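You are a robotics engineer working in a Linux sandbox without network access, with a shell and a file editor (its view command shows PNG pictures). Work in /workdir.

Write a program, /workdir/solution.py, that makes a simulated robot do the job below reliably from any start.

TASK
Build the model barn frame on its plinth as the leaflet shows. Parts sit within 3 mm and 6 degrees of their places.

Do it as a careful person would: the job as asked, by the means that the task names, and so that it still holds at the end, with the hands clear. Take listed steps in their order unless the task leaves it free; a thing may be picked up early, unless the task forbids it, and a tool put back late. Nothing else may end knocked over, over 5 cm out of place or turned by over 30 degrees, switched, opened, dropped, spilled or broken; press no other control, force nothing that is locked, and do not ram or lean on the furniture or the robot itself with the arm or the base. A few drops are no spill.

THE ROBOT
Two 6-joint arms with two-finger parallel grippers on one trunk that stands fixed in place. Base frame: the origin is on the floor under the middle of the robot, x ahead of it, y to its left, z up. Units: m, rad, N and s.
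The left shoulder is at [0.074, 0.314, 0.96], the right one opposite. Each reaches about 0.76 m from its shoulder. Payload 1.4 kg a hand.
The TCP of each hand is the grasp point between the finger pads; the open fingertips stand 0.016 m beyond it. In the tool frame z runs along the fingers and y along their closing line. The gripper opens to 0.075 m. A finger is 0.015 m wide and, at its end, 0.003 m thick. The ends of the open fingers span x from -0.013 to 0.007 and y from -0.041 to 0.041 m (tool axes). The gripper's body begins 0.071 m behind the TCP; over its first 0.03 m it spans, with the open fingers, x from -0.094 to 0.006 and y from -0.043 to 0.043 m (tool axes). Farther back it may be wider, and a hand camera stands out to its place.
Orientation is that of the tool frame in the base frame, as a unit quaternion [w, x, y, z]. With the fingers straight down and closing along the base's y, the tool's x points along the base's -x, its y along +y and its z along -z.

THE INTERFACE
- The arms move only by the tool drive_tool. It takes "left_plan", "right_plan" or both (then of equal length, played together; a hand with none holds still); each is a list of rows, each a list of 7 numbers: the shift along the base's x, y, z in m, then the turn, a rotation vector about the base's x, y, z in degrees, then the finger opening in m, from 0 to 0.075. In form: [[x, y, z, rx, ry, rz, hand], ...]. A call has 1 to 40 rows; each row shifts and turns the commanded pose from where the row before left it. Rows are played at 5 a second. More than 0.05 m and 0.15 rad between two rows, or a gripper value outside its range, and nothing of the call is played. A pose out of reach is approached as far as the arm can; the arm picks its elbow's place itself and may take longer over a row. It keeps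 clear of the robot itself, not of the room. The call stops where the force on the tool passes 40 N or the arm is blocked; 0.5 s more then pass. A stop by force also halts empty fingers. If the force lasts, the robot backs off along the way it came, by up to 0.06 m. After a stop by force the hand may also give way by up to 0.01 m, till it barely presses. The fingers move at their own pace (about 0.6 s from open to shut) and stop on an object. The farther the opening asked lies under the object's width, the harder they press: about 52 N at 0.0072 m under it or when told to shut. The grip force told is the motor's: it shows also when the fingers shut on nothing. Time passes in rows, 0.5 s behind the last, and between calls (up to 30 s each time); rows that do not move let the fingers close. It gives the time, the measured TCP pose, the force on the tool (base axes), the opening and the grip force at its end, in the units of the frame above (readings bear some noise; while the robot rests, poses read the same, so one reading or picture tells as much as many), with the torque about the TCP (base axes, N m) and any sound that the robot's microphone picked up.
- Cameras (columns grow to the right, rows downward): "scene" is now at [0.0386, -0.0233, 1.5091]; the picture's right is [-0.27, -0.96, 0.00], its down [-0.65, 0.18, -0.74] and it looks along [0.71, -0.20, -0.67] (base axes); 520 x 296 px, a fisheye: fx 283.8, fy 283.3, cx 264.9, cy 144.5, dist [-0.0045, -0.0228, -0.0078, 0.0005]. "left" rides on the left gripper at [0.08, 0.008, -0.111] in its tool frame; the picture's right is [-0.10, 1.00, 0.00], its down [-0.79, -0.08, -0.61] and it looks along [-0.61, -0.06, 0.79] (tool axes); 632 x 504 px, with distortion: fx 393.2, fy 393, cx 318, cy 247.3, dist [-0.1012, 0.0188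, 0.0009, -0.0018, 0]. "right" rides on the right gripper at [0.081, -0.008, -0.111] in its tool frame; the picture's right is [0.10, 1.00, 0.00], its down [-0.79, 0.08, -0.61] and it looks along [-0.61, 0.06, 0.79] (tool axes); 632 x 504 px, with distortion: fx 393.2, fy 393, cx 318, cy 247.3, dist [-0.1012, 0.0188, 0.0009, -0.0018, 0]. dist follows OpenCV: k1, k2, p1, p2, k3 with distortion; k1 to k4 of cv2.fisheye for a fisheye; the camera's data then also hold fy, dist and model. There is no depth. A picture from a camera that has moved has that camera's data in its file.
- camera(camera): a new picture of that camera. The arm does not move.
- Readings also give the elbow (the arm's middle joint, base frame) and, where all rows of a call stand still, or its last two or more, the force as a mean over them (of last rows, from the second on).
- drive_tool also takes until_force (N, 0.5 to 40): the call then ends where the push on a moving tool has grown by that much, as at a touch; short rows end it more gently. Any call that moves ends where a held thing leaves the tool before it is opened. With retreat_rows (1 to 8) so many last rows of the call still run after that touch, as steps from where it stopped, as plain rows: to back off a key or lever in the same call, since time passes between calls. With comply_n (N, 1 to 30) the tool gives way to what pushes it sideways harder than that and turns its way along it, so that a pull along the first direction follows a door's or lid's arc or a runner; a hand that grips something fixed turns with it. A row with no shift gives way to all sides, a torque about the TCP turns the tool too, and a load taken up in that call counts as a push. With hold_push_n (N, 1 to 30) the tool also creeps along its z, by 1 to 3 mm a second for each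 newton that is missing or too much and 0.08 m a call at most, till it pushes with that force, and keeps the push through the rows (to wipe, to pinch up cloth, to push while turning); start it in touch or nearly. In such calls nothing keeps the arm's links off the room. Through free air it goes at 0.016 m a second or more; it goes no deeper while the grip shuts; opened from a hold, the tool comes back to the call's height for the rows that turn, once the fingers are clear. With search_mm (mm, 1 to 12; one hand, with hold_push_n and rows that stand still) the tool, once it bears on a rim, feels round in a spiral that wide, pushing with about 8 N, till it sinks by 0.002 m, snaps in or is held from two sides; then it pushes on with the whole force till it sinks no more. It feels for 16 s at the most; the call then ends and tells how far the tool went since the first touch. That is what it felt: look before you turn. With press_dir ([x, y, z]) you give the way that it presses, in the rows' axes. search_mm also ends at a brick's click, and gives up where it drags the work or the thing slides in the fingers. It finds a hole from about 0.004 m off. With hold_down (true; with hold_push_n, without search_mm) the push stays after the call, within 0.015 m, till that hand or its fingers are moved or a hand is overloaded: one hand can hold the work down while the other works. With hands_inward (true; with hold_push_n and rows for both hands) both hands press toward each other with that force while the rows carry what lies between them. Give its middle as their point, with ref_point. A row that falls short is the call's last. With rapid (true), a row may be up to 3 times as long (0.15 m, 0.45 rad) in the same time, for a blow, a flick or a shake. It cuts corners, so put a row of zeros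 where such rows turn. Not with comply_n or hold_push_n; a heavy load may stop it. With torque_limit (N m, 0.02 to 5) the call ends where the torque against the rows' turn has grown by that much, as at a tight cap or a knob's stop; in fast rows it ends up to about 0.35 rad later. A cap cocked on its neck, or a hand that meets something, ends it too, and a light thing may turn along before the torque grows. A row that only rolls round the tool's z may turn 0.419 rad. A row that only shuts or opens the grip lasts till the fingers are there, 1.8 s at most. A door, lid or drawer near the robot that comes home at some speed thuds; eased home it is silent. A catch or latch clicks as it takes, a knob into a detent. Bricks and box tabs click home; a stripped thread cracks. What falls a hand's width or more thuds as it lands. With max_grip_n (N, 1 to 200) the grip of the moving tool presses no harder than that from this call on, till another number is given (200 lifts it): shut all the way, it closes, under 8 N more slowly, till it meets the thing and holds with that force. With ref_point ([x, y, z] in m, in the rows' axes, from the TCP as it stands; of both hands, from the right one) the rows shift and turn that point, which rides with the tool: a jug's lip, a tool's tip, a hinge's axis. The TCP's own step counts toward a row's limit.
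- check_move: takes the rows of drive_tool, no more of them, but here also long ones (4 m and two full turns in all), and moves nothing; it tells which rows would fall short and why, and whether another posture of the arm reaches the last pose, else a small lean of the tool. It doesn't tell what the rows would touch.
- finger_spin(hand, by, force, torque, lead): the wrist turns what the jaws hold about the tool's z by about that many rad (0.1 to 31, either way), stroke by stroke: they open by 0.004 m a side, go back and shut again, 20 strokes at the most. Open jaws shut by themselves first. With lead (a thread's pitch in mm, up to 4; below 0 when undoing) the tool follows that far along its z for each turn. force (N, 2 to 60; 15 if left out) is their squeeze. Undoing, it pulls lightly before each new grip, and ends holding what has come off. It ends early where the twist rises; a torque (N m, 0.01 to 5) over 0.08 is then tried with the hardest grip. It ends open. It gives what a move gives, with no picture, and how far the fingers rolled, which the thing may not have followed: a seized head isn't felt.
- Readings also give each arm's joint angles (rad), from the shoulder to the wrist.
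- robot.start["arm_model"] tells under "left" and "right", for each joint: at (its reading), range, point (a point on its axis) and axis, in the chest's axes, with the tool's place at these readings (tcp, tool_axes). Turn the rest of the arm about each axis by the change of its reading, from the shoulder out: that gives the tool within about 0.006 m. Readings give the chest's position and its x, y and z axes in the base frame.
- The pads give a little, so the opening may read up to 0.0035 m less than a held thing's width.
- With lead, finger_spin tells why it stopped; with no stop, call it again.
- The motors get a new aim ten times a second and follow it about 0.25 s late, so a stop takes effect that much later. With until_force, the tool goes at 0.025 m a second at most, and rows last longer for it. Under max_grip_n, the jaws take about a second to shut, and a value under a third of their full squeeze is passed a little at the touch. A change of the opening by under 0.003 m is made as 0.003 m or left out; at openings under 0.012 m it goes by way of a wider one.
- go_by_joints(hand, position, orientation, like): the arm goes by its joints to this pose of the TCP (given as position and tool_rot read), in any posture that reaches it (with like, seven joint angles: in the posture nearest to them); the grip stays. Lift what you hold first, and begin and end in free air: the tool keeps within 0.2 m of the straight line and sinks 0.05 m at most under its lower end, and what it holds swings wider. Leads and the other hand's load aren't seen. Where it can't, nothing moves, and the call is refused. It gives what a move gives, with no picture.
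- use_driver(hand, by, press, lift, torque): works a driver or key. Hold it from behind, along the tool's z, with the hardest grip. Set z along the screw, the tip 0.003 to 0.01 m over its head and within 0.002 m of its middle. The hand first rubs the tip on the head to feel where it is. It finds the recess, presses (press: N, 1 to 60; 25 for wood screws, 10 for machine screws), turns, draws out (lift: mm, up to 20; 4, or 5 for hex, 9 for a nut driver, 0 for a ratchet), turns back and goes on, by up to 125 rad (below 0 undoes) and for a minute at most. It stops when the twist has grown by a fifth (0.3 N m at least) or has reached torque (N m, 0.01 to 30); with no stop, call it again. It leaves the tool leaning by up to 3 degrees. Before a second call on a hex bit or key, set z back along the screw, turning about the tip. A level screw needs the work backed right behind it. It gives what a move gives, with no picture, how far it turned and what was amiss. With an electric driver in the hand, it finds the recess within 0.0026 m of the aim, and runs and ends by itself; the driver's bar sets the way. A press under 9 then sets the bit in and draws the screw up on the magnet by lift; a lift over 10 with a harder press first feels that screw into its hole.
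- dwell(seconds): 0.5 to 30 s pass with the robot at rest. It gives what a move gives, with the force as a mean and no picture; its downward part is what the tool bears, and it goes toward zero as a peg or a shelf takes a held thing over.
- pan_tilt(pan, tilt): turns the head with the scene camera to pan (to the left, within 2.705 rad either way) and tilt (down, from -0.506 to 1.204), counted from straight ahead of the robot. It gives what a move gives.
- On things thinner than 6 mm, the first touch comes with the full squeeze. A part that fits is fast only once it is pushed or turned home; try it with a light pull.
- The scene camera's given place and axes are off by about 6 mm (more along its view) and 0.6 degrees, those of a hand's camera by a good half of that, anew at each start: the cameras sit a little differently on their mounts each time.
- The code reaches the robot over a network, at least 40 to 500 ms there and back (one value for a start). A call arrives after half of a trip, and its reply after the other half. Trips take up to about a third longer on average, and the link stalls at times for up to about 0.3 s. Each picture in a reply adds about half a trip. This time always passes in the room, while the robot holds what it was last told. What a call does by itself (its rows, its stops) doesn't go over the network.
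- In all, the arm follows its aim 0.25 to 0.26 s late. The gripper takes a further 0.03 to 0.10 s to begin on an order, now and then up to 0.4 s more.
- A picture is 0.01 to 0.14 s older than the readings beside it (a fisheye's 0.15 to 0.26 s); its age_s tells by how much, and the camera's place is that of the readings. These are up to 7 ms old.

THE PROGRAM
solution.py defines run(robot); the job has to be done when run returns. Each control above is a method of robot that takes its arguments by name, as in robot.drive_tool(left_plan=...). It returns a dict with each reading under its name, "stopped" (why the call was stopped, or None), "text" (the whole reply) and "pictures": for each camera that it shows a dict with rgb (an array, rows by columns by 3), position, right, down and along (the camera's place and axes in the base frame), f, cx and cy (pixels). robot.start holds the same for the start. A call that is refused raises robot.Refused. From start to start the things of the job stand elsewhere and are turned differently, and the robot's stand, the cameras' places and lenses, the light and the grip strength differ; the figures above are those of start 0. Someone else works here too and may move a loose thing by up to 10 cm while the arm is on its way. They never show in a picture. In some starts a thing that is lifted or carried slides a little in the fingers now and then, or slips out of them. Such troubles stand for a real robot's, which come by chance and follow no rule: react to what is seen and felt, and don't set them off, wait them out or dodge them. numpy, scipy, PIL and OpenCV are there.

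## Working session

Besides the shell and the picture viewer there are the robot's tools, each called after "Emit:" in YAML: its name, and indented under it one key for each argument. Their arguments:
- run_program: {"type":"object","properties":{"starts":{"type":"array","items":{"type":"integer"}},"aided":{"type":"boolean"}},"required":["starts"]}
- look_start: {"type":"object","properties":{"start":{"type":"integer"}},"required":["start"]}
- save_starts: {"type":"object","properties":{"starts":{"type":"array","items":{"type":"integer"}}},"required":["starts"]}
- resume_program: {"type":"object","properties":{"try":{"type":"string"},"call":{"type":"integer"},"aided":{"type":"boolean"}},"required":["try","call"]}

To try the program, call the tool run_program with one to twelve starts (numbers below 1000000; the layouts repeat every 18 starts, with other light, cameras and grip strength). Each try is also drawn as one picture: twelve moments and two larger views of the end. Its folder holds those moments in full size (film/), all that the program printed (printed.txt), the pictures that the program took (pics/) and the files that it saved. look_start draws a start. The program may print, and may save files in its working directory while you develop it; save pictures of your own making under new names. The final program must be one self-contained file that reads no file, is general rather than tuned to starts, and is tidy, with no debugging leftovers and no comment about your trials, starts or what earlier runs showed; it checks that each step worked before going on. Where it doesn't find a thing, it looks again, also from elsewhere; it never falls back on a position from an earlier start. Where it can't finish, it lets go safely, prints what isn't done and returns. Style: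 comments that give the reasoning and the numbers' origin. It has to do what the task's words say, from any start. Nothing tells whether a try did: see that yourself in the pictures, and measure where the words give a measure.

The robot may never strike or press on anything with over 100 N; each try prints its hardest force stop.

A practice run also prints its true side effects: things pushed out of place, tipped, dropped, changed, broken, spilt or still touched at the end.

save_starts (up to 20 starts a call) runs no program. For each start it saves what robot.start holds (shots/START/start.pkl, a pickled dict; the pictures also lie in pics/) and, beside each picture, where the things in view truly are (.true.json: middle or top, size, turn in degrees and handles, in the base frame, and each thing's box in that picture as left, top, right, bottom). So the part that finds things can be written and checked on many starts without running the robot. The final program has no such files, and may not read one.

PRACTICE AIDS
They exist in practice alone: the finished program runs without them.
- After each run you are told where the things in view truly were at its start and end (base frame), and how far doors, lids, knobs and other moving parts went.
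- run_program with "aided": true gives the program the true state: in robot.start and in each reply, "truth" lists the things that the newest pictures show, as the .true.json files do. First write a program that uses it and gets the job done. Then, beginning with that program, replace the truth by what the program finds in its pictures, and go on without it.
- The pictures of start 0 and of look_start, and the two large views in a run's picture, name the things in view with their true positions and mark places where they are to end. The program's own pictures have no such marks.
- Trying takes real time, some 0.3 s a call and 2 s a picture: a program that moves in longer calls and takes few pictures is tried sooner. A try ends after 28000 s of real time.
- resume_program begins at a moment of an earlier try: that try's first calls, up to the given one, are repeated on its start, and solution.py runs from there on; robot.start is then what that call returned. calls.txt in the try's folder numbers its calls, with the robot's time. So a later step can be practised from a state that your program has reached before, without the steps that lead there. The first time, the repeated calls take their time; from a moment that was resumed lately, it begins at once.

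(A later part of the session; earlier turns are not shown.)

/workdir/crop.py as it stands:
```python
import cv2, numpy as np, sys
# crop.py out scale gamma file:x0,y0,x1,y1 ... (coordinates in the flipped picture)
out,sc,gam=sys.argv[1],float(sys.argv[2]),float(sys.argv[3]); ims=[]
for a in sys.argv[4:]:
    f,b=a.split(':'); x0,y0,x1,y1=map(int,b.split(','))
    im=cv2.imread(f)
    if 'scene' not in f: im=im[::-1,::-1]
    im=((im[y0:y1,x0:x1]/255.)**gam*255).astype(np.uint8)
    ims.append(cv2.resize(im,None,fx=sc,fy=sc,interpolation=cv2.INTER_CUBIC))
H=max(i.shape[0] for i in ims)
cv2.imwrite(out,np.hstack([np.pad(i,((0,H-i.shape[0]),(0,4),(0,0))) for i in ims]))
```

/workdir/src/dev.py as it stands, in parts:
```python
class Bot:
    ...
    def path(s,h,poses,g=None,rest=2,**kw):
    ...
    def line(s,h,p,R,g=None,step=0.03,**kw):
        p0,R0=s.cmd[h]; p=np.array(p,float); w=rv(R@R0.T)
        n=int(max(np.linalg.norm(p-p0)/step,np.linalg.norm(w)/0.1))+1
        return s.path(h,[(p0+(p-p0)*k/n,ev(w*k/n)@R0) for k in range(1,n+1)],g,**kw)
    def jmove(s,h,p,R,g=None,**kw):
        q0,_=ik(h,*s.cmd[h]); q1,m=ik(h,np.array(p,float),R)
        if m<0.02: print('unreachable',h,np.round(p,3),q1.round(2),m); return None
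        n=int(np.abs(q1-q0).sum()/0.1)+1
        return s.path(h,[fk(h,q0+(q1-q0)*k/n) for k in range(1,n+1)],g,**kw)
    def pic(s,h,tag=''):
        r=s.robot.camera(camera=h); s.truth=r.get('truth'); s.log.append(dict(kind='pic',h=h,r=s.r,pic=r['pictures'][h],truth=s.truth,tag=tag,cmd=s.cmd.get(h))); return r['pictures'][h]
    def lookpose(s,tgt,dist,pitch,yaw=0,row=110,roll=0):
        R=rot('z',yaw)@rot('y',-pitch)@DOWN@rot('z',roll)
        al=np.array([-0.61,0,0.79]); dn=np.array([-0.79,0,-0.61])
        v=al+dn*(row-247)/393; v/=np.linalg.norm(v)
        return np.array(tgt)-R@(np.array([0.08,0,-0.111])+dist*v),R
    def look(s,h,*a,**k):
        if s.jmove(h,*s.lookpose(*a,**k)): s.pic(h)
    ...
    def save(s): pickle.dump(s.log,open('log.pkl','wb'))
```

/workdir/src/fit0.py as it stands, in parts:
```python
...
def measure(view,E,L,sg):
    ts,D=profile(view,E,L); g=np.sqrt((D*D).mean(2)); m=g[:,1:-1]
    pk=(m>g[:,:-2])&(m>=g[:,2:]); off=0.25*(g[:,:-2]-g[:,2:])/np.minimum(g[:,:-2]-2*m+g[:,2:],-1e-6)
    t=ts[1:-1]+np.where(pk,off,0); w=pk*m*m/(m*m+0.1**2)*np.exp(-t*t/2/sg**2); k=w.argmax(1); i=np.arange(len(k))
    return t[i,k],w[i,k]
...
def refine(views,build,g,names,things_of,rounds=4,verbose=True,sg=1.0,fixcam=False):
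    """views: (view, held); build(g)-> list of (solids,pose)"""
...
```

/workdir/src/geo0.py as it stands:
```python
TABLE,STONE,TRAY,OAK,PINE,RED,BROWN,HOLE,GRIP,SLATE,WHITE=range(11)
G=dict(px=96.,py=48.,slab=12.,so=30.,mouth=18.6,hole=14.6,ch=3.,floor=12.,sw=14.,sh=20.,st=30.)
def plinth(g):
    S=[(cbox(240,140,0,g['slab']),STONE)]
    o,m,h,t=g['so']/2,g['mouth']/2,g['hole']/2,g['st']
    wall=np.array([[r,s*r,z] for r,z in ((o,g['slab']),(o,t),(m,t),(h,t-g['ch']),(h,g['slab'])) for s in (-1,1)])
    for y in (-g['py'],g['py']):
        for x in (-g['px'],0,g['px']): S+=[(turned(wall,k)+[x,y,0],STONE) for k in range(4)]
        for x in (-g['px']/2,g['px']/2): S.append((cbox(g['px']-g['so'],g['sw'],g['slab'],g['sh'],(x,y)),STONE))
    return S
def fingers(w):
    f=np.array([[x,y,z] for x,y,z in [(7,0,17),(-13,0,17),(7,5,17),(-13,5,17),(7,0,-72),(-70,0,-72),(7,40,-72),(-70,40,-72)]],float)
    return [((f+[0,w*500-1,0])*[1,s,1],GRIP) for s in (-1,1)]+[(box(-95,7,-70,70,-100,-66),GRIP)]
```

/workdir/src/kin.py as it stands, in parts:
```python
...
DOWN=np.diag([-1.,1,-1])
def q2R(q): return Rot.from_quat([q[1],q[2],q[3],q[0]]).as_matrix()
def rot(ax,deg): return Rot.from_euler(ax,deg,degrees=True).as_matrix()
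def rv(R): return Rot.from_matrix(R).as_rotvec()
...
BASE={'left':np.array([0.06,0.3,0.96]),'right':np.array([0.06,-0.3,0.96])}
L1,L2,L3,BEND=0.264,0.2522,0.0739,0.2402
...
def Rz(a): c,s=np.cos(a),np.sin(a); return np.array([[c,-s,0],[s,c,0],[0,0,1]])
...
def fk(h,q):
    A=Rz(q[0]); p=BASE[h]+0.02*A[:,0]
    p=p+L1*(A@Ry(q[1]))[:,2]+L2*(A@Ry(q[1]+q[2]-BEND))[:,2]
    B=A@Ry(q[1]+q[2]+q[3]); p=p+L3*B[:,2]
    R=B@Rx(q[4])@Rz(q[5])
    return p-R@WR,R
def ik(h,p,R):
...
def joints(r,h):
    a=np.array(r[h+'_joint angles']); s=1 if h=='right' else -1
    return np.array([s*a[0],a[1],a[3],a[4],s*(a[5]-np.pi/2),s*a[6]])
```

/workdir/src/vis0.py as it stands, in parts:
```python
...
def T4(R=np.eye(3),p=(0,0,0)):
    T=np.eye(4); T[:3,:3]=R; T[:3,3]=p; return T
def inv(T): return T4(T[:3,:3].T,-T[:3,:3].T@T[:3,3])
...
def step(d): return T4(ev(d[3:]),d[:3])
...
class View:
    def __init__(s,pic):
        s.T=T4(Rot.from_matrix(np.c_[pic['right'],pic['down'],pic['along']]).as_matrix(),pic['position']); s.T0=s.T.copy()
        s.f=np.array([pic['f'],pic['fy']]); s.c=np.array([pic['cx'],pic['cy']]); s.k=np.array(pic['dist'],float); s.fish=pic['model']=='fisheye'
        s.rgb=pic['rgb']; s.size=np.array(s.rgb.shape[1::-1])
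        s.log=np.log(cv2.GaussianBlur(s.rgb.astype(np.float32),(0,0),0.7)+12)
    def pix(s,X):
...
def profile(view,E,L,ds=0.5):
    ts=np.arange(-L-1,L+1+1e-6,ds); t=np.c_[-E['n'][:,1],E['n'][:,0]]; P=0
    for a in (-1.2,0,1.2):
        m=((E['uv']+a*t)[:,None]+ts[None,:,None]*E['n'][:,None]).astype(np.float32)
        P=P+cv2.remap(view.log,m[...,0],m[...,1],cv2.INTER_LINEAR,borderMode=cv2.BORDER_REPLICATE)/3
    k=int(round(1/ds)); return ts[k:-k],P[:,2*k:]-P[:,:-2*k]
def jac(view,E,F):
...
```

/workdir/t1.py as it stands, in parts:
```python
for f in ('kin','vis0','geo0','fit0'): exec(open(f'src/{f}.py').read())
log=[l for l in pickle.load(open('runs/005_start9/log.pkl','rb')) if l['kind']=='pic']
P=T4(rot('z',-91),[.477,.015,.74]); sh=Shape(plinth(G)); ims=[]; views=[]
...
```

View /workdir/tmp/a.png

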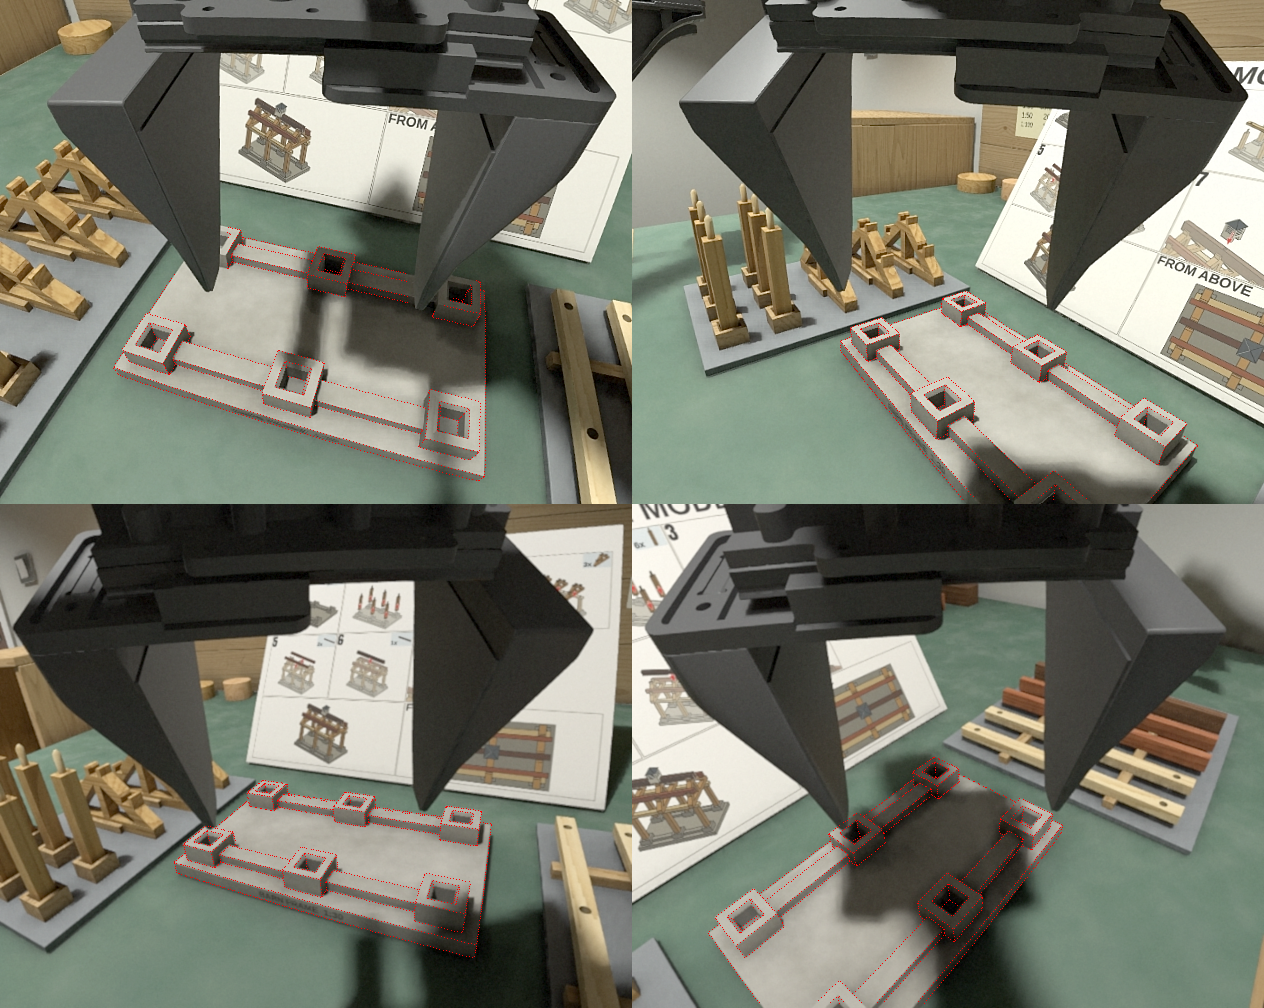

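```bash
cd /workdir; python3 - <<'E'
import re
s=open('src/vis0.py').read()
s=s.replace("s.log=np.log(cv2.GaussianBlur(s.rgb.astype(np.float32),(0,0),0.7)+12)","s.img=cv2.GaussianBlur(s.rgb.astype(np.float32),(0,0),0.7); s.log=np.log(s.img+12)")
s=s.replace("cv2.remap(view.log,m","cv2.remap(view.img,m").replace("return ts[k:-k],P[:,2*k:]-P[:,:-2*k]","return ts[k:-k],P[:,2*k:]-P[:,:-2*k],(P[:,2*k:]+P[:,:-2*k])/2")
open('src/vis0.py','w').write(s)
s=open('src/fit0.py').read()
s=s.replace("ts,D=profile(view,E,L)","ts,D,M=profile(view,E,L)").replace("t=ts[1:-1]+np.where(pk,off,0);","t=ts[1:-1]+np.where(pk,off,0); m=np.sqrt(((D/(M+12))**2).mean(2))[:,1:-1];")
open('src/fit0.py','w').write(s)
E
python3 t1.py | sed -n 37p
cat > t2.py <<'E'
for f in ('kin','vis0'): exec(open(f'src/{f}.py').read())
from scipy.optimize import least_squares
log=pickle.load(open('tmp/cal9.pkl','rb'))
np.set_printoptions(suppress=True,linewidth=160)
def grav(h,q):
    # gravity torque per joint from point masses
    def U(q):
        A=Rz(q[0]); e=L1*np.cos(q[1]); w=e+L2*np.cos(q[1]+q[2]-BEND); p,R=fk(h,q)
        return 1.0*e+0.9*w+0.9*((p+R@[-0.03,0,-0.11])[2])
    return np.array([-(U(q+1e-4*a)-U(q))/1e-4*9.81 for a in np.eye(6)])
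for h in BASE:
    L=[l for l in log if l['h']==h]
    Q=[joints(l['r'],h) for l in L]; tools=[T4(q2R(l['r'][h+'_tool_rot']),l['r'][h+'_position']) for l in L]
    mounts=[inv(t)@l['T0'] for t,l in zip(tools,L)]
    print('mount sd',np.std([m[:3,3] for m in mounts],0)*1000,np.degrees(np.std([rv(m[:3,:3]@mounts[0][:3,:3].T) for m in mounts],0)))
    D=[inv(T4(*fk(h,q)[::-1]))@t for q,t in zip(Q,tools)]
    print('fk-tool',np.std([d[:3,3] for d in D],0)*1000,np.degrees(np.std([rv(d[:3,:3]) for d in D],0)))
    D=[inv(T4(*fk(h,q)[::-1]))@l['T0'] for q,l in zip(Q,L)]
    print('fk-cam',np.std([d[:3,3] for d in D],0)*1000,np.degrees(np.std([rv(d[:3,:3]@D[0][:3,:3].T) for d in D],0)))
    M=T4(Rot.from_matrix([m[:3,:3] for m in mounts]).mean().as_matrix(),np.mean([m[:3,3] for m in mounts],0))
    Q=[ik(h,(l['T0']@inv(M))[:3,3],(l['T0']@inv(M))[:3,:3])[0] for l in L]
    Gs=[grav(h,q) for q in Q]; S=[np.tanh((ik(h,*l['cmd'])[0]-q)/0.005) for l,q in zip(L,Q)]
    for mode in range(4):
        def res(x):
            out=[]
            for q,l,g,s in zip(Q,L,Gs,S):
                p,R=fk(h,q+x[:6]+(mode in(1,2))*x[12:18]*g+(mode==2)*x[21:27]*s+(mode==3)*(x[12:18]*np.sin(q)+x[21:27]*np.cos(q)))
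                W=T4(Rz(x[20]),[x[18],x[19],0]); c=T4(p=[.477,.015,0])
                T=c@W@inv(c)@T4(R,p)@M@step(x[6:12]); D=inv(T@inv(M))@l['T']@inv(M)
                out+=list(D[:3,3]*1000)+list(rv(D[:3,:3])*200)
            return np.r_[out,0.5*x/np.r_[[.03]*6,[.003]*3,[.007]*3,[.02]*6,.0005,.0005,.005,[.01]*6]]
        r=least_squares(res,np.zeros(27)); e=r.fun[:-27].reshape(-1,6); x=r.x
        print(h,mode,'mm',e[:,:3].std(0).round(2),'deg',np.degrees(e[:,3:].std(0)/200).round(2)); print('   off',np.degrees(x[:6]).round(2),'mount',(x[6:9]*1000).round(1),np.degrees(x[9:12]).round(2),'flex',np.degrees(x[12:18]).round(2),'play',np.degrees(x[21:]).round(2))
E
python3 t2.py
```

```text
[0.671 0.289] {'px': 96.06, 'py': 48.05, 'slab': 11.46, 'so': 30.13, 'mouth': 18.17, 'hole': 14.51, 'ch': 3.35, 'sw': 13.78, 'sh': 19.27, 'st': 27.68}
mount sd [0.21519952 0.30890538 0.17287585] [0.06006937 0.05917589 0.05394655]
fk-tool [0.15815586 0.20552398 0.29523169] [0.05640094 0.05661144 0.04283264]
fk-cam [0.19904217 0.25518725 0.24833772] [0.06382915 0.06378481 0.04098086]
left 0 mm [0.68 0.98 0.71] deg [0.1  0.06 0.1 ]
   off [0.45 0.41 0.25 0.95 0.2  0.58] mount [1.3 5.  4.1] [0.15 0.18 0.13] flex [-0.  0. -0. -0.  0.  0.] play [0. 0. 0. 0. 0. 0.]
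left 1 mm [0.64 0.98 0.68] deg [0.11 0.08 0.1 ]
   off [0.46 0.96 0.32 0.96 0.2  0.58] mount [1.2 5.4 3.9] [0.15 0.2  0.14] flex [-0.   -0.04 -0.06  0.16 -0.61 -0.08] play [0. 0. 0. 0. 0. 0.]
left 2 mm [0.33 0.33 0.54] deg [0.07 0.06 0.08]
   off [ 0.45  1.26 -0.58  0.98  0.24  0.86] mount [1.5 5.4 2.8] [0.12 0.14 0.1 ] flex [-0.   -0.05  0.09 -0.02 -0.84 -0.06] play [-0.24 -0.07 -0.03 -0.02 -0.07 -0.08]
left 3 mm [0.53 0.91 0.56] deg [0.09 0.09 0.11]
   off [ 0.16  1.18 -0.68  0.33  0.04  0.51] mount [1.2 6.1 1.8] [0.17 0.2  0.14] flex [-0.99  0.07  0.27  0.85  0.06 -0.19] play [-0.32  0.   -0.54 -0.11  0.18  0.12]
mount sd [0.21453779 0.343225   0.16744733] [0.05411858 0.05181436 0.04601691]
fk-tool [0.34124281 0.22796809 0.16228345] [0.04172439 0.05682694 0.06967881]
fk-cam [0.38726184 0.3342139  0.18725952] [0.05544233 0.06528954 0.06002263]
right 0 mm [0.42 0.94 0.71] deg [0.08 0.08 0.13]
   off [-0.44  0.19  0.49  0.7  -0.74 -2.9 ] mount [-0.4 -2.3  2.6] [-0.28  0.09 -0.11] flex [ 0. -0. -0. -0. -0.  0.] play [0. 0. 0. 0. 0. 0.]
right 1 mm [0.43 0.95 0.68] deg [0.09 0.08 0.13]
   off [-0.43  0.67  0.01  0.67 -0.73 -2.88] mount [-0.4 -1.7  2.3] [-0.3   0.1  -0.11] flex [-0.   -0.03  0.08 -0.11 -0.1  -0.1 ] play [0. 0. 0. 0. 0. 0.]
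right 2 mm [0.25 0.27 0.45] deg [0.06 0.05 0.09]
   off [-0.44  0.95 -0.82  0.73 -0.74 -2.89] mount [-0.3 -1.7  1.1] [-0.37  0.11 -0.1 ] flex [ 0.   -0.03  0.19 -0.09  0.18 -0.06] play [-0.21 -0.06 -0.   -0.01 -0.08 -0.08]
right 3 mm [0.4  0.93 0.6 ] deg [0.08 0.08 0.13]
   off [-0.93  0.49 -0.51  0.69 -0.52 -2.8 ] mount [-0.4 -2.5  2.5] [-0.36  0.1  -0.1 ] flex [ 0.11  0.34  0.49  0.55 -0.17  0.01] play [ 0.56 -0.12 -0.52 -0.11 -0.2  -0.12]
```

```bash
cd /workdir
P=runs/005_start9/pics; python3 crop.py tmp/b.png 4 0.7 $P/109_right.png:0,220,200,400 $P/101_right.png:0,130,170,310  $P/123_right.png:0,170,110,350;  P=runs/004_start9/pics; python3 crop.py tmp/c.png 4 0.7 $P/046_left.png:180,270,440,480 $P/049_left.png:400,260,620,470; python3 -c "
import cv2,numpy as np
a=cv2.imread('tmp/b.png');b=cv2.imread('tmp/c.png');w=min(a.shape[1],b.shape[1]);cv2.imwrite('tmp/a.png',np.vstack([a[:,:w],b[:,:w]]))"
```

```text
(no output)
```

View /workdir/tmp/a.png

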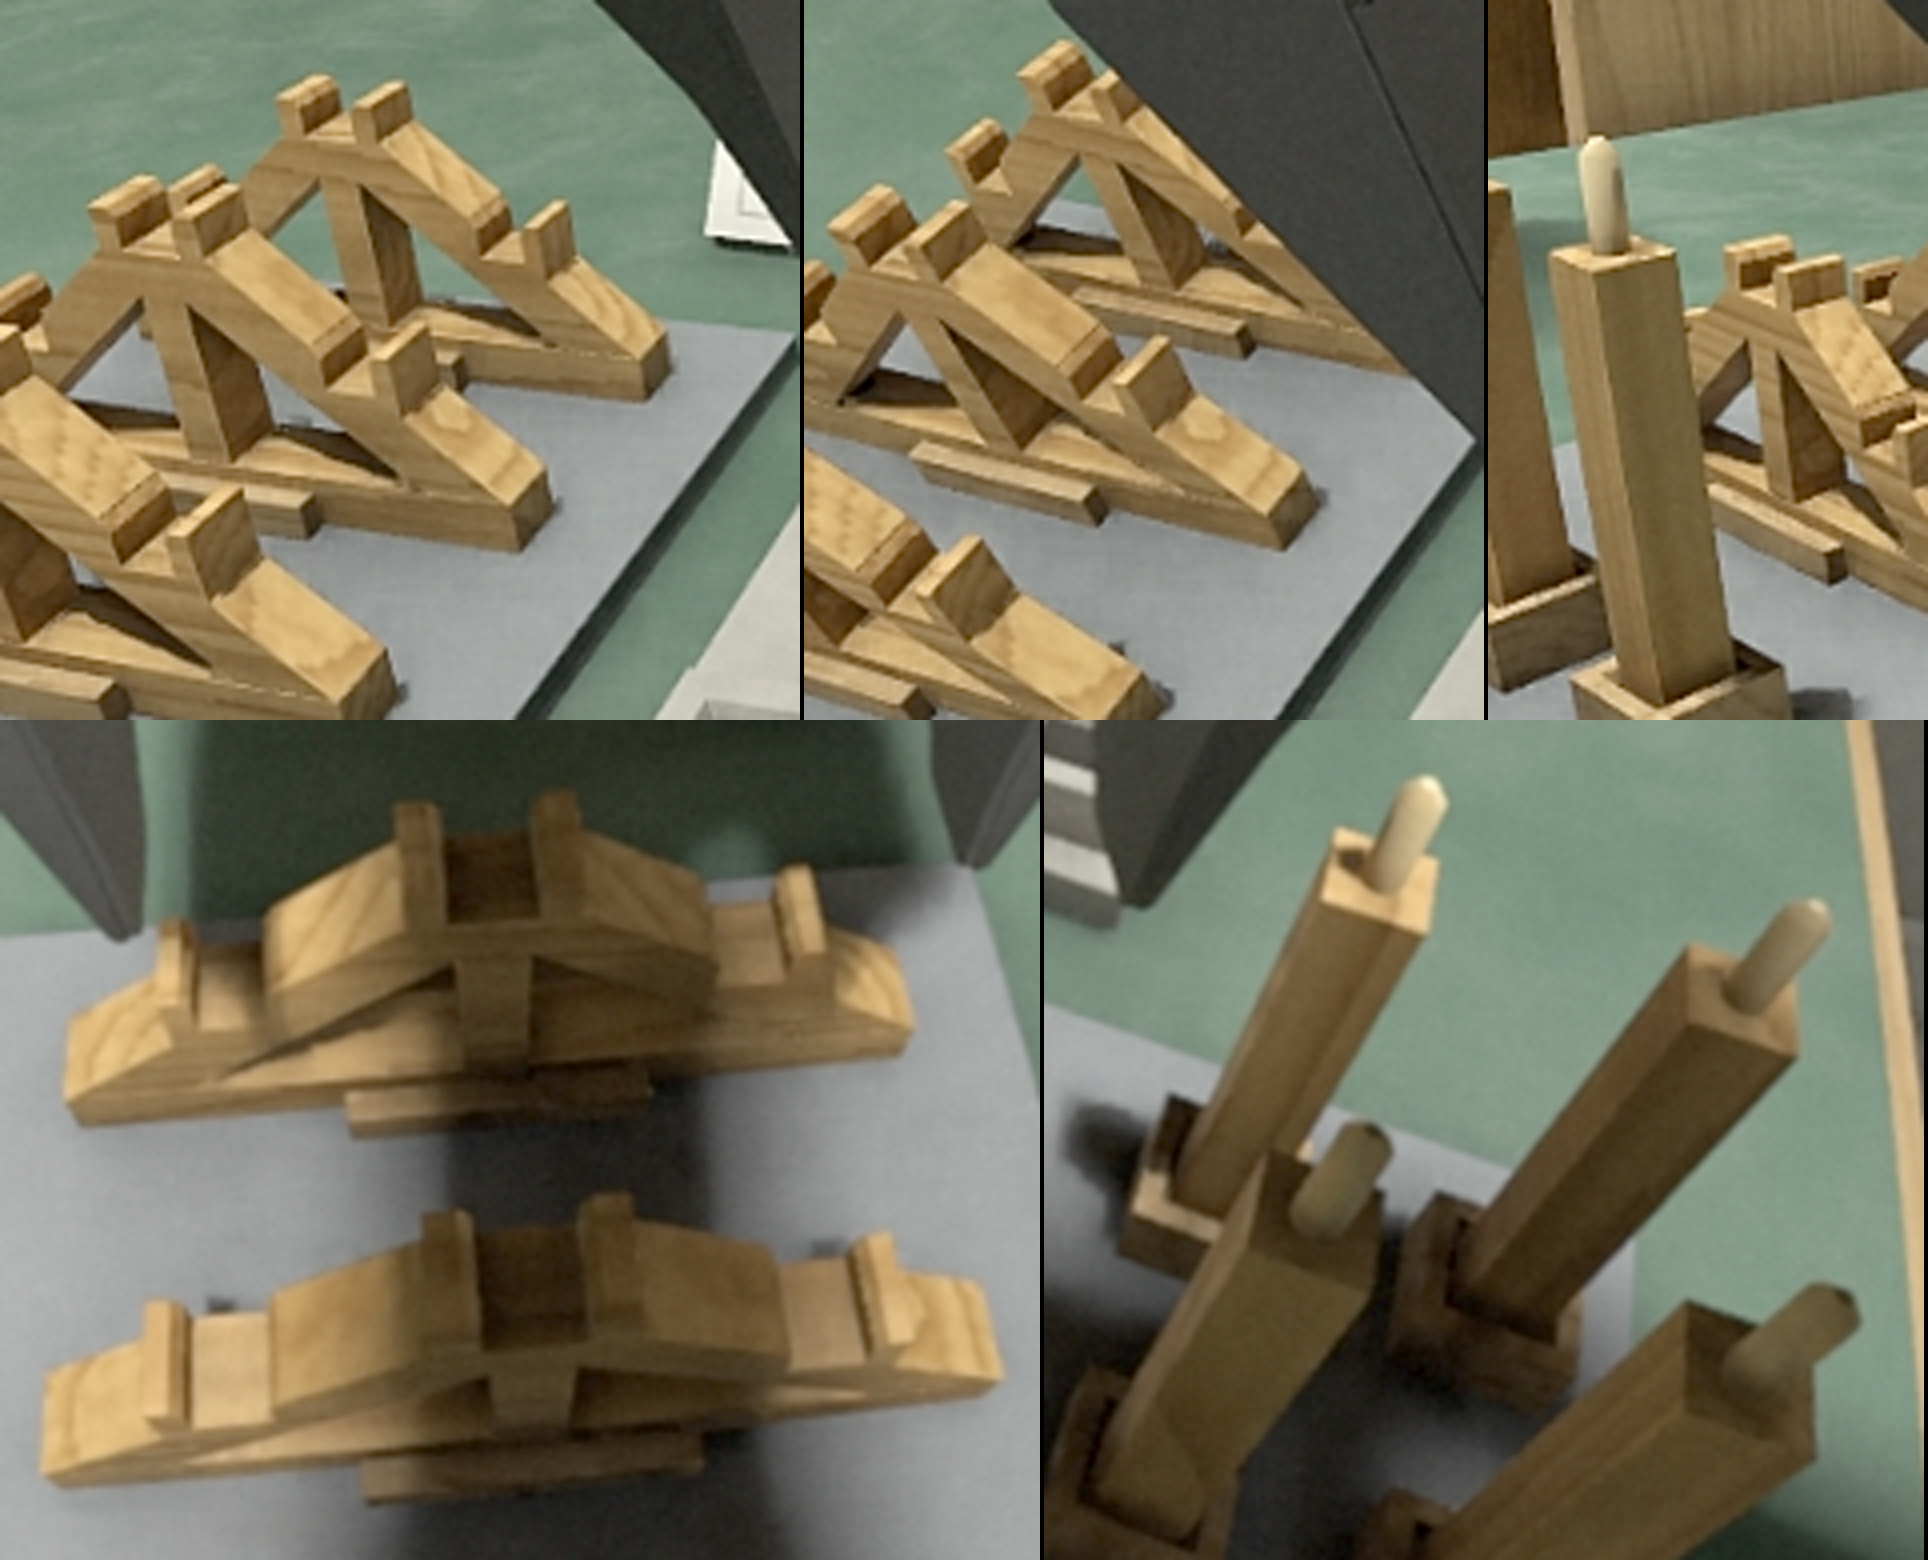

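```bash
cd /workdir; cat > src/e2.py <<'E'
OFF={'left':np.radians([0.45,0.41,0.25,0.95,0.2,0.58]),'right':np.radians([-0.44,0.19,0.49,0.7,-0.74,-2.9])}
def tgo(b,h,p,R,g=None,line=False,fix=2):
    q,m=ik(h,np.array(p,float),R); q=q-OFF[h]
    if m<0.02: print('UNREACH',h,p,q.round(2),m); return
    (b.line if line else b.jmove)(h,*fk(h,q),g=g)
    for _ in range(fix):
        e=q-joints(b.r,h); qc=ik(h,*b.cmd[h])[0]+e
        b.path(h,[fk(h,qc)])
def tool(yaw,pitch,roll=0): return rot('z',yaw)@rot('y',-pitch)@DOWN@rot('z',roll)
def grab(b,h,p,R,g,up=0.07):
    p=np.array(p)
    tgo(b,h,p+[0,0,up],R,g,fix=0); tgo(b,h,p+[0,0,0.02],R,line=True); tgo(b,h,p,R,line=True); b.pic(h,'pre')
    b.path(h,[],g=0.0,rest=7,max_grip_n=20); print('grip',b.r[h+'_grip_width'],b.r[h+'_gripper_force']); b.pic(h,'shut')
    b.line(h,b.cmd[h][0]+[0,0,up],b.cmd[h][1],step=0.01); b.pic(h,'lifted')
def drop(b,h,p,R,g,up=0.07):
    p=np.array(p)
    tgo(b,h,p+[0,0,up],R,fix=0); tgo(b,h,p+[0,0,0.02],R,line=True); tgo(b,h,p+[0,0,0.001],R,line=True,fix=1)
    b.path(h,[],g=g,rest=5); b.line(h,b.cmd[h][0]+[0,0,up],b.cmd[h][1])
def show(b,h,poses,off):
    o='left' if h=='right' else 'right'; s=1 if h=='left' else -1
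    for yaw,pitch,roll in poses:
        R=tool(s*yaw,pitch,s*roll); c=np.array([0.45,0.03*s,0.95])
        tgo(b,h,c-R@off,R,fix=0)
        p,Ro=b.lookpose(c,0.185,55,s*55,row=130)
        tgo(b,o,p,Ro,fix=0); b.pic(o,'show'); 
    b.pic(h,'own')
    tgo(b,o,[0.3,-s*0.3,0.98],DOWN,fix=0)
def run(robot):
    b=Bot(robot)
    b.jmove('right',[0.30,-0.35,0.98],DOWN)
    b.jmove('left',[0.28,0.45,0.98],DOWN)
    for w in (0.075,0.05,0.03,0.014,0.0):
        for h in BASE:
            b.path(h,[],g=w,rest=5); b.pic(h,'fingers')
    b.path('right',[],g=0.075,rest=3)
    for a in (dict(yaw=80,pitch=30),dict(yaw=50,pitch=20),dict(yaw=100,pitch=10)):
        b.look('right',[0.42,0.23,0.79],0.26,a['pitch'],a['yaw'],140)
    b.jmove('right',[0.35,-0.3,0.98],DOWN)
    p=[0.443,0.254,0.812]
    grab(b,'left',p,tool(0,0),0.05,up=0.13)
    show(b,'left',[(-125,0,0),(-100,30,0),(-60,70,0),(-30,60,0)],np.array([0,0,0.035]))
    drop(b,'left',p,tool(0,0),0.05,up=0.13)
    p=[0.331,0.199,0.835]
    grab(b,'left',p,tool(0,10),0.04,up=0.13)
    show(b,'left',[(-60,0,0),(-60,60,0)],np.array([0,0,0.05]))
    drop(b,'left',[0.477-0.048,0.015+0.096,0.84],tool(-1,10),0.04)
    tgo(b,'left',[0.3,0.3,0.98],DOWN,g=0.075,fix=0)
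    for p in ([0.44,-0.331,0.773],[0.44,-0.25,0.769],[0.44,-0.164,0.768]):
        grab(b,'right',p,tool(0,0),0.035,up=0.15)
        show(b,'right',[(-130,0,0),(-60,60,90)],np.array([0,0,0.0]))
        drop(b,'right',p,tool(0,0),0.035,up=0.15)
    p=[0.431,-0.382,0.785]
    grab(b,'right',p,tool(34,0),0.06,up=0.15)
    show(b,'right',[(-130,0,0),(-40,0,0),(-60,70,0),(-80,80,0)],np.array([0,0,0.02]))
    drop(b,'right',p,tool(34,0),0.06,up=0.15)
    p=np.array([0.477-0.048,0.015-0.096,0.768])
    tgo(b,'right',p+[0,0,0.08],tool(0,0),0.06); tgo(b,'right',p,tool(0,0),line=True); b.path('right',[],g=0.0,rest=7,max_grip_n=40)
    for k in range(4):
        r=b.line('right',b.cmd['right'][0]+[-0.025,0.01,0],b.cmd['right'][1],step=0.005); print(r['right_force'],r['right_position'])
    b.path('right',[],g=0.06,rest=5); b.line('right',b.cmd['right'][0]+[0,0,0.1],b.cmd['right'][1]); b.pic('scene')
    b.save()
E
cat src/kin.py src/dev.py src/e2.py > solution.py
```

```text
(no output)
```

Emit:
run_program:
  starts: [9]
  aided: true

```text
start 9: the program ran to its end; ended at 514 s after 226 calls; force stops 0; side effects: none; picture: runs/006_start9/film.png
truly, at the start (base frame, m): barn plinth middle [0.477, 0.015, 0.755], turned -91.0 degrees; barn post middle [0.331, 0.309, 0.805], turned -90.0 degrees; barn post middle [0.331, 0.254, 0.805], turned -90.0 degrees; barn post middle [0.331, 0.199, 0.805], turned -90.0 degrees; barn post middle [0.379, 0.309, 0.805], turned -90.0 degrees; barn post middle [0.379, 0.254, 0.805], turned -90.0 degrees; barn post middle [0.379, 0.199, 0.805], turned -90.0 degrees; wall plate middle [0.44, -0.164, 0.762], turned 0.0 degrees; wall plate middle [0.44, -0.208, 0.762], turned 0.0 degrees; roof truss middle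 [0.443, 0.254, 0.782], turned -90.0 degrees; roof truss middle [0.498, 0.254, 0.782], turned -90.0 degrees; roof truss middle [0.553, 0.254, 0.782], turned -90.0 degrees; roof purlin middle [0.44, -0.25, 0.765], turned 0.0 degrees; roof purlin middle [0.44, -0.29, 0.765], turned 0.0 degrees; ridge beam middle [0.44, -0.331, 0.768], turned 0.0 degrees; roof lantern middle [0.431, -0.382, 0.772], turned 124.0 degrees
truly, at the end (base frame, m): barn plinth middle [0.465, 0.024, 0.755], turned -96.0 degrees; barn post middle [0.331, 0.309, 0.805], turned -90.0 degrees; barn post middle [0.331, 0.254, 0.805], turned -90.0 degrees; barn post middle [0.427, 0.125, 0.812], turned -96.0 degrees; barn post middle [0.379, 0.309, 0.805], turned -90.0 degrees; barn post middle [0.379, 0.254, 0.805], turned -90.0 degrees; barn post middle [0.379, 0.199, 0.805], turned -90.0 degrees; wall plate middle [0.44, -0.161, 0.762], turned 0.0 degrees; wall plate middle [0.44, -0.208, 0.762], turned 0.0 degrees; roof truss middle [0.443, 0.251, 0.782], turned -90.0 degrees; roof truss middle [0.498, 0.254, 0.782], turned -90.0 degrees; roof truss middle [0.553, 0.254, 0.782], turned -90.0 degrees; roof purlin middle [0.442, -0.246, 0.765], turned 1.0 degrees; roof purlin middle [0.44, -0.29, 0.765], turned 0.0 degrees; ridge beam middle [0.443, -0.328, 0.768], turned 0.0 degrees; roof lantern middle [0.43, -0.383, 0.772], turned 124.0 degrees
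unreachable right [0.38  0.182 0.905] [0.99 1.23 0.24 1.33 0.04 0.11] -0.34259872368027744
unreachable right [0.427 0.189 0.914] [ 0.94  1.25  0.24  1.53 -0.13 -0.79] -1.0891440718348355
grip 0.0231 16.0
UNREACH left [0.45  0.03  0.985] [-0.71  1.04  0.24  1.84 -0.    1.47] -0.3213866274531265
grip 0.0132 16.1
UNREACH left [0.45 0.03 1.  ] [-0.65  1.05  0.24  1.83 -0.    0.39] -0.5218570605094097
grip 0.0119 21.6
UNREACH right [ 0.45 -0.03  0.95] [ 0.71  0.92  0.6   1.6   0.01 -1.52] -0.07810060724006007
grip 0.0096 21.5
UNREACH right [ 0.45 -0.03  0.95] [ 0.71  0.92  0.6   1.6   0.01 -1.52] -0.07810060724006007
grip 0.0135 15.7
UNREACH right [ 0.45 -0.03  0.95] [ 0.71  0.92  0.6   1.6   0.01 -1.52] -0.07810060724006007
grip 0.0294 16.0
UNREACH right [ 0.45 -0.03  0.97] [ 0.71  1.06  0.23  1.82  0.01 -1.52] -0.30003200562003696
UNREACH right [ 0.45 -0.03  0.97] [ 0.62  1.1   0.23  1.78  0.01 -0.03] -0.4131466570303577
[9.0, -1.5, 9.9] [0.4348, -0.0721, 0.778]
[10.9, -5.8, 9.7] [0.4311, -0.0708, 0.7789]
[11.5, -6.9, 9.6] [0.4221, -0.0655, 0.7797]
[14.2, -7.4, 9.9] [0.4073, -0.0557, 0.7804]
```

```bash
cd /workdir; cat > ml.py <<'E'
import cv2, numpy as np, sys, pickle
# ml.py run tagregex cols scale [from to]
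import re
log=[l for l in pickle.load(open(sys.argv[1]+'/log.pkl','rb')) if l['kind']=='pic']
cols,sc=int(sys.argv[3]),float(sys.argv[4]); ims=[]
for i,l in enumerate(log):
    if not re.fullmatch(sys.argv[2],l['tag']): continue
    im=l['pic']['rgb'][...,::-1]
    if l['h']!='scene': im=im[::-1,::-1]
    im=((im/255.)**0.75*255).astype(np.uint8)
    im=cv2.resize(im,(int(632*sc),int(504*sc)),interpolation=cv2.INTER_AREA)
    cv2.putText(im,f"{i} {l['h']} {l['tag']}",(3,14),0,0.5,(0,255,255),1); ims.append(im)
if len(sys.argv)>5: ims=ims[int(sys.argv[5]):int(sys.argv[6])]
while len(ims)%cols: ims.append(ims[0]*0)
cv2.imwrite('tmp/a.png',np.vstack([np.hstack(ims[i:i+cols]) for i in range(0,len(ims),cols)]))
E
python3 ml.py runs/006_start9 show 4 0.75
```

```text
(no output)
```

View /workdir/tmp/a.png

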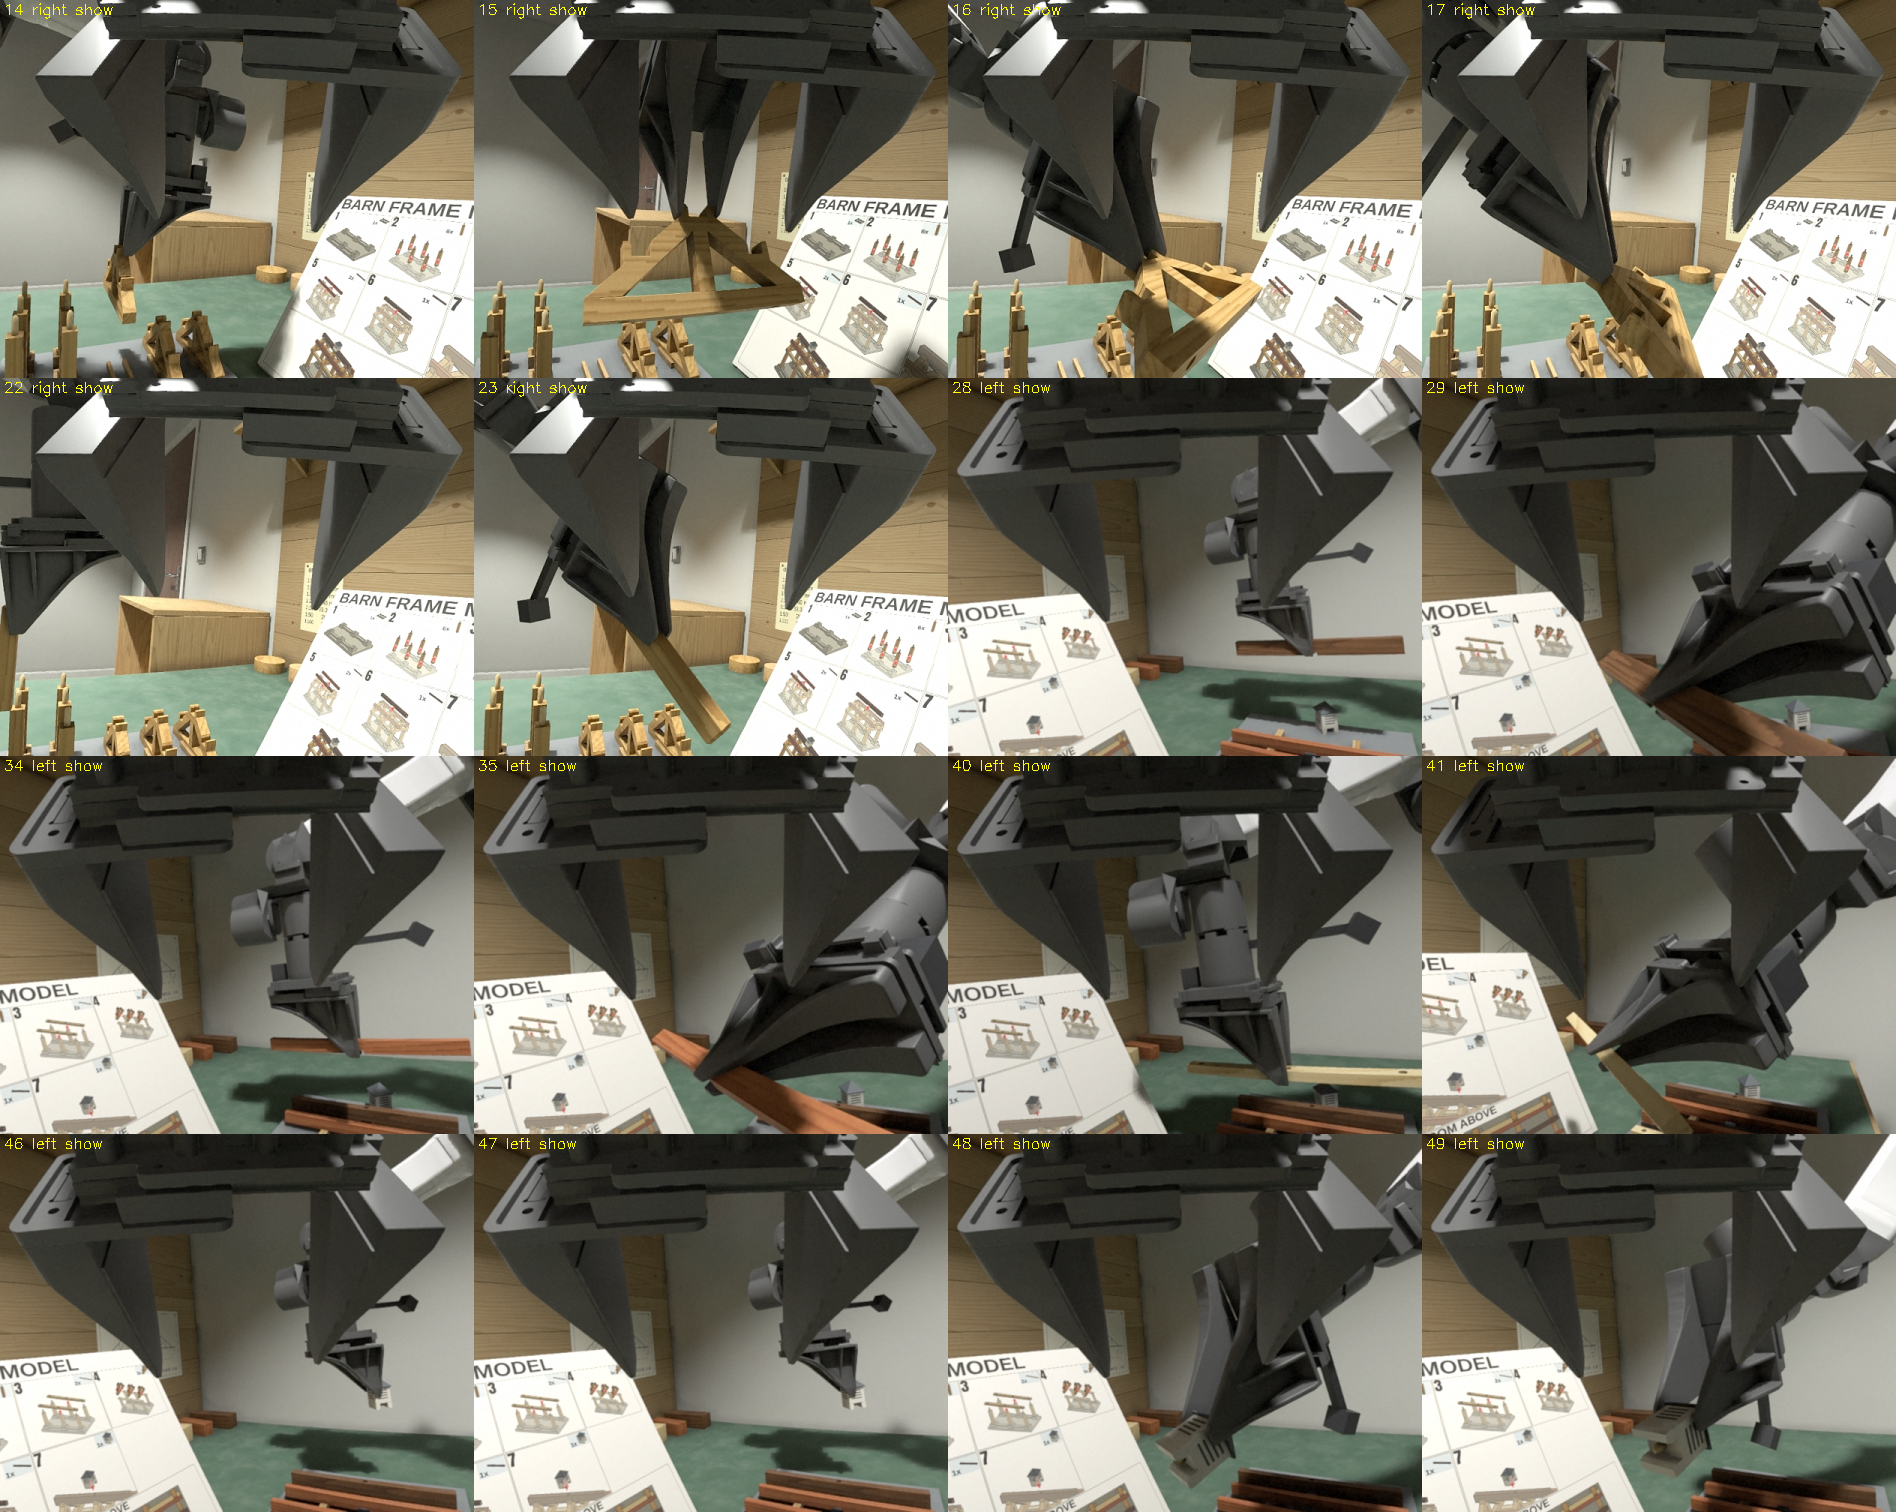

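```bash
cd /workdir; cat > cl.py <<'E'
import cv2, numpy as np, sys, pickle
# cl.py run scale gamma i:x0,y0,x1,y1 ...  ('/' starts a new row)
log=[l for l in pickle.load(open(sys.argv[1]+'/log.pkl','rb')) if l['kind']=='pic']
sc,gam=float(sys.argv[2]),float(sys.argv[3]); rows=[[]]
for a in sys.argv[4:]:
    if a=='/': rows.append([]); continue
    f,b=a.split(':'); x0,y0,x1,y1=map(int,b.split(',')); l=log[int(f)]
    im=l['pic']['rgb'][...,::-1]
    if l['h']!='scene': im=im[::-1,::-1]
    im=((im[y0:y1,x0:x1]/255.)**gam*255).astype(np.uint8)
    rows[-1].append(cv2.resize(im,None,fx=sc,fy=sc,interpolation=cv2.INTER_CUBIC))
R=[np.hstack([np.pad(i,((0,max(j.shape[0] for j in r)-i.shape[0]),(0,4),(0,0))) for i in r]) for r in rows]
cv2.imwrite('tmp/b.png',np.vstack([np.pad(r,((0,4),(0,max(j.shape[1] for j in R)-r.shape[1]),(0,0))) for r in R]))
E
python3 cl.py runs/006_start9 4 0.7 15:135,260,450,445 49:280,350,430,470 / 16:180,320,430,504 23:290,400,370,504 48:265,360,395,480; python3 ml.py runs/006_start9 'lifted|own' 4 0.6 0 12
```

```text
(no output)
```

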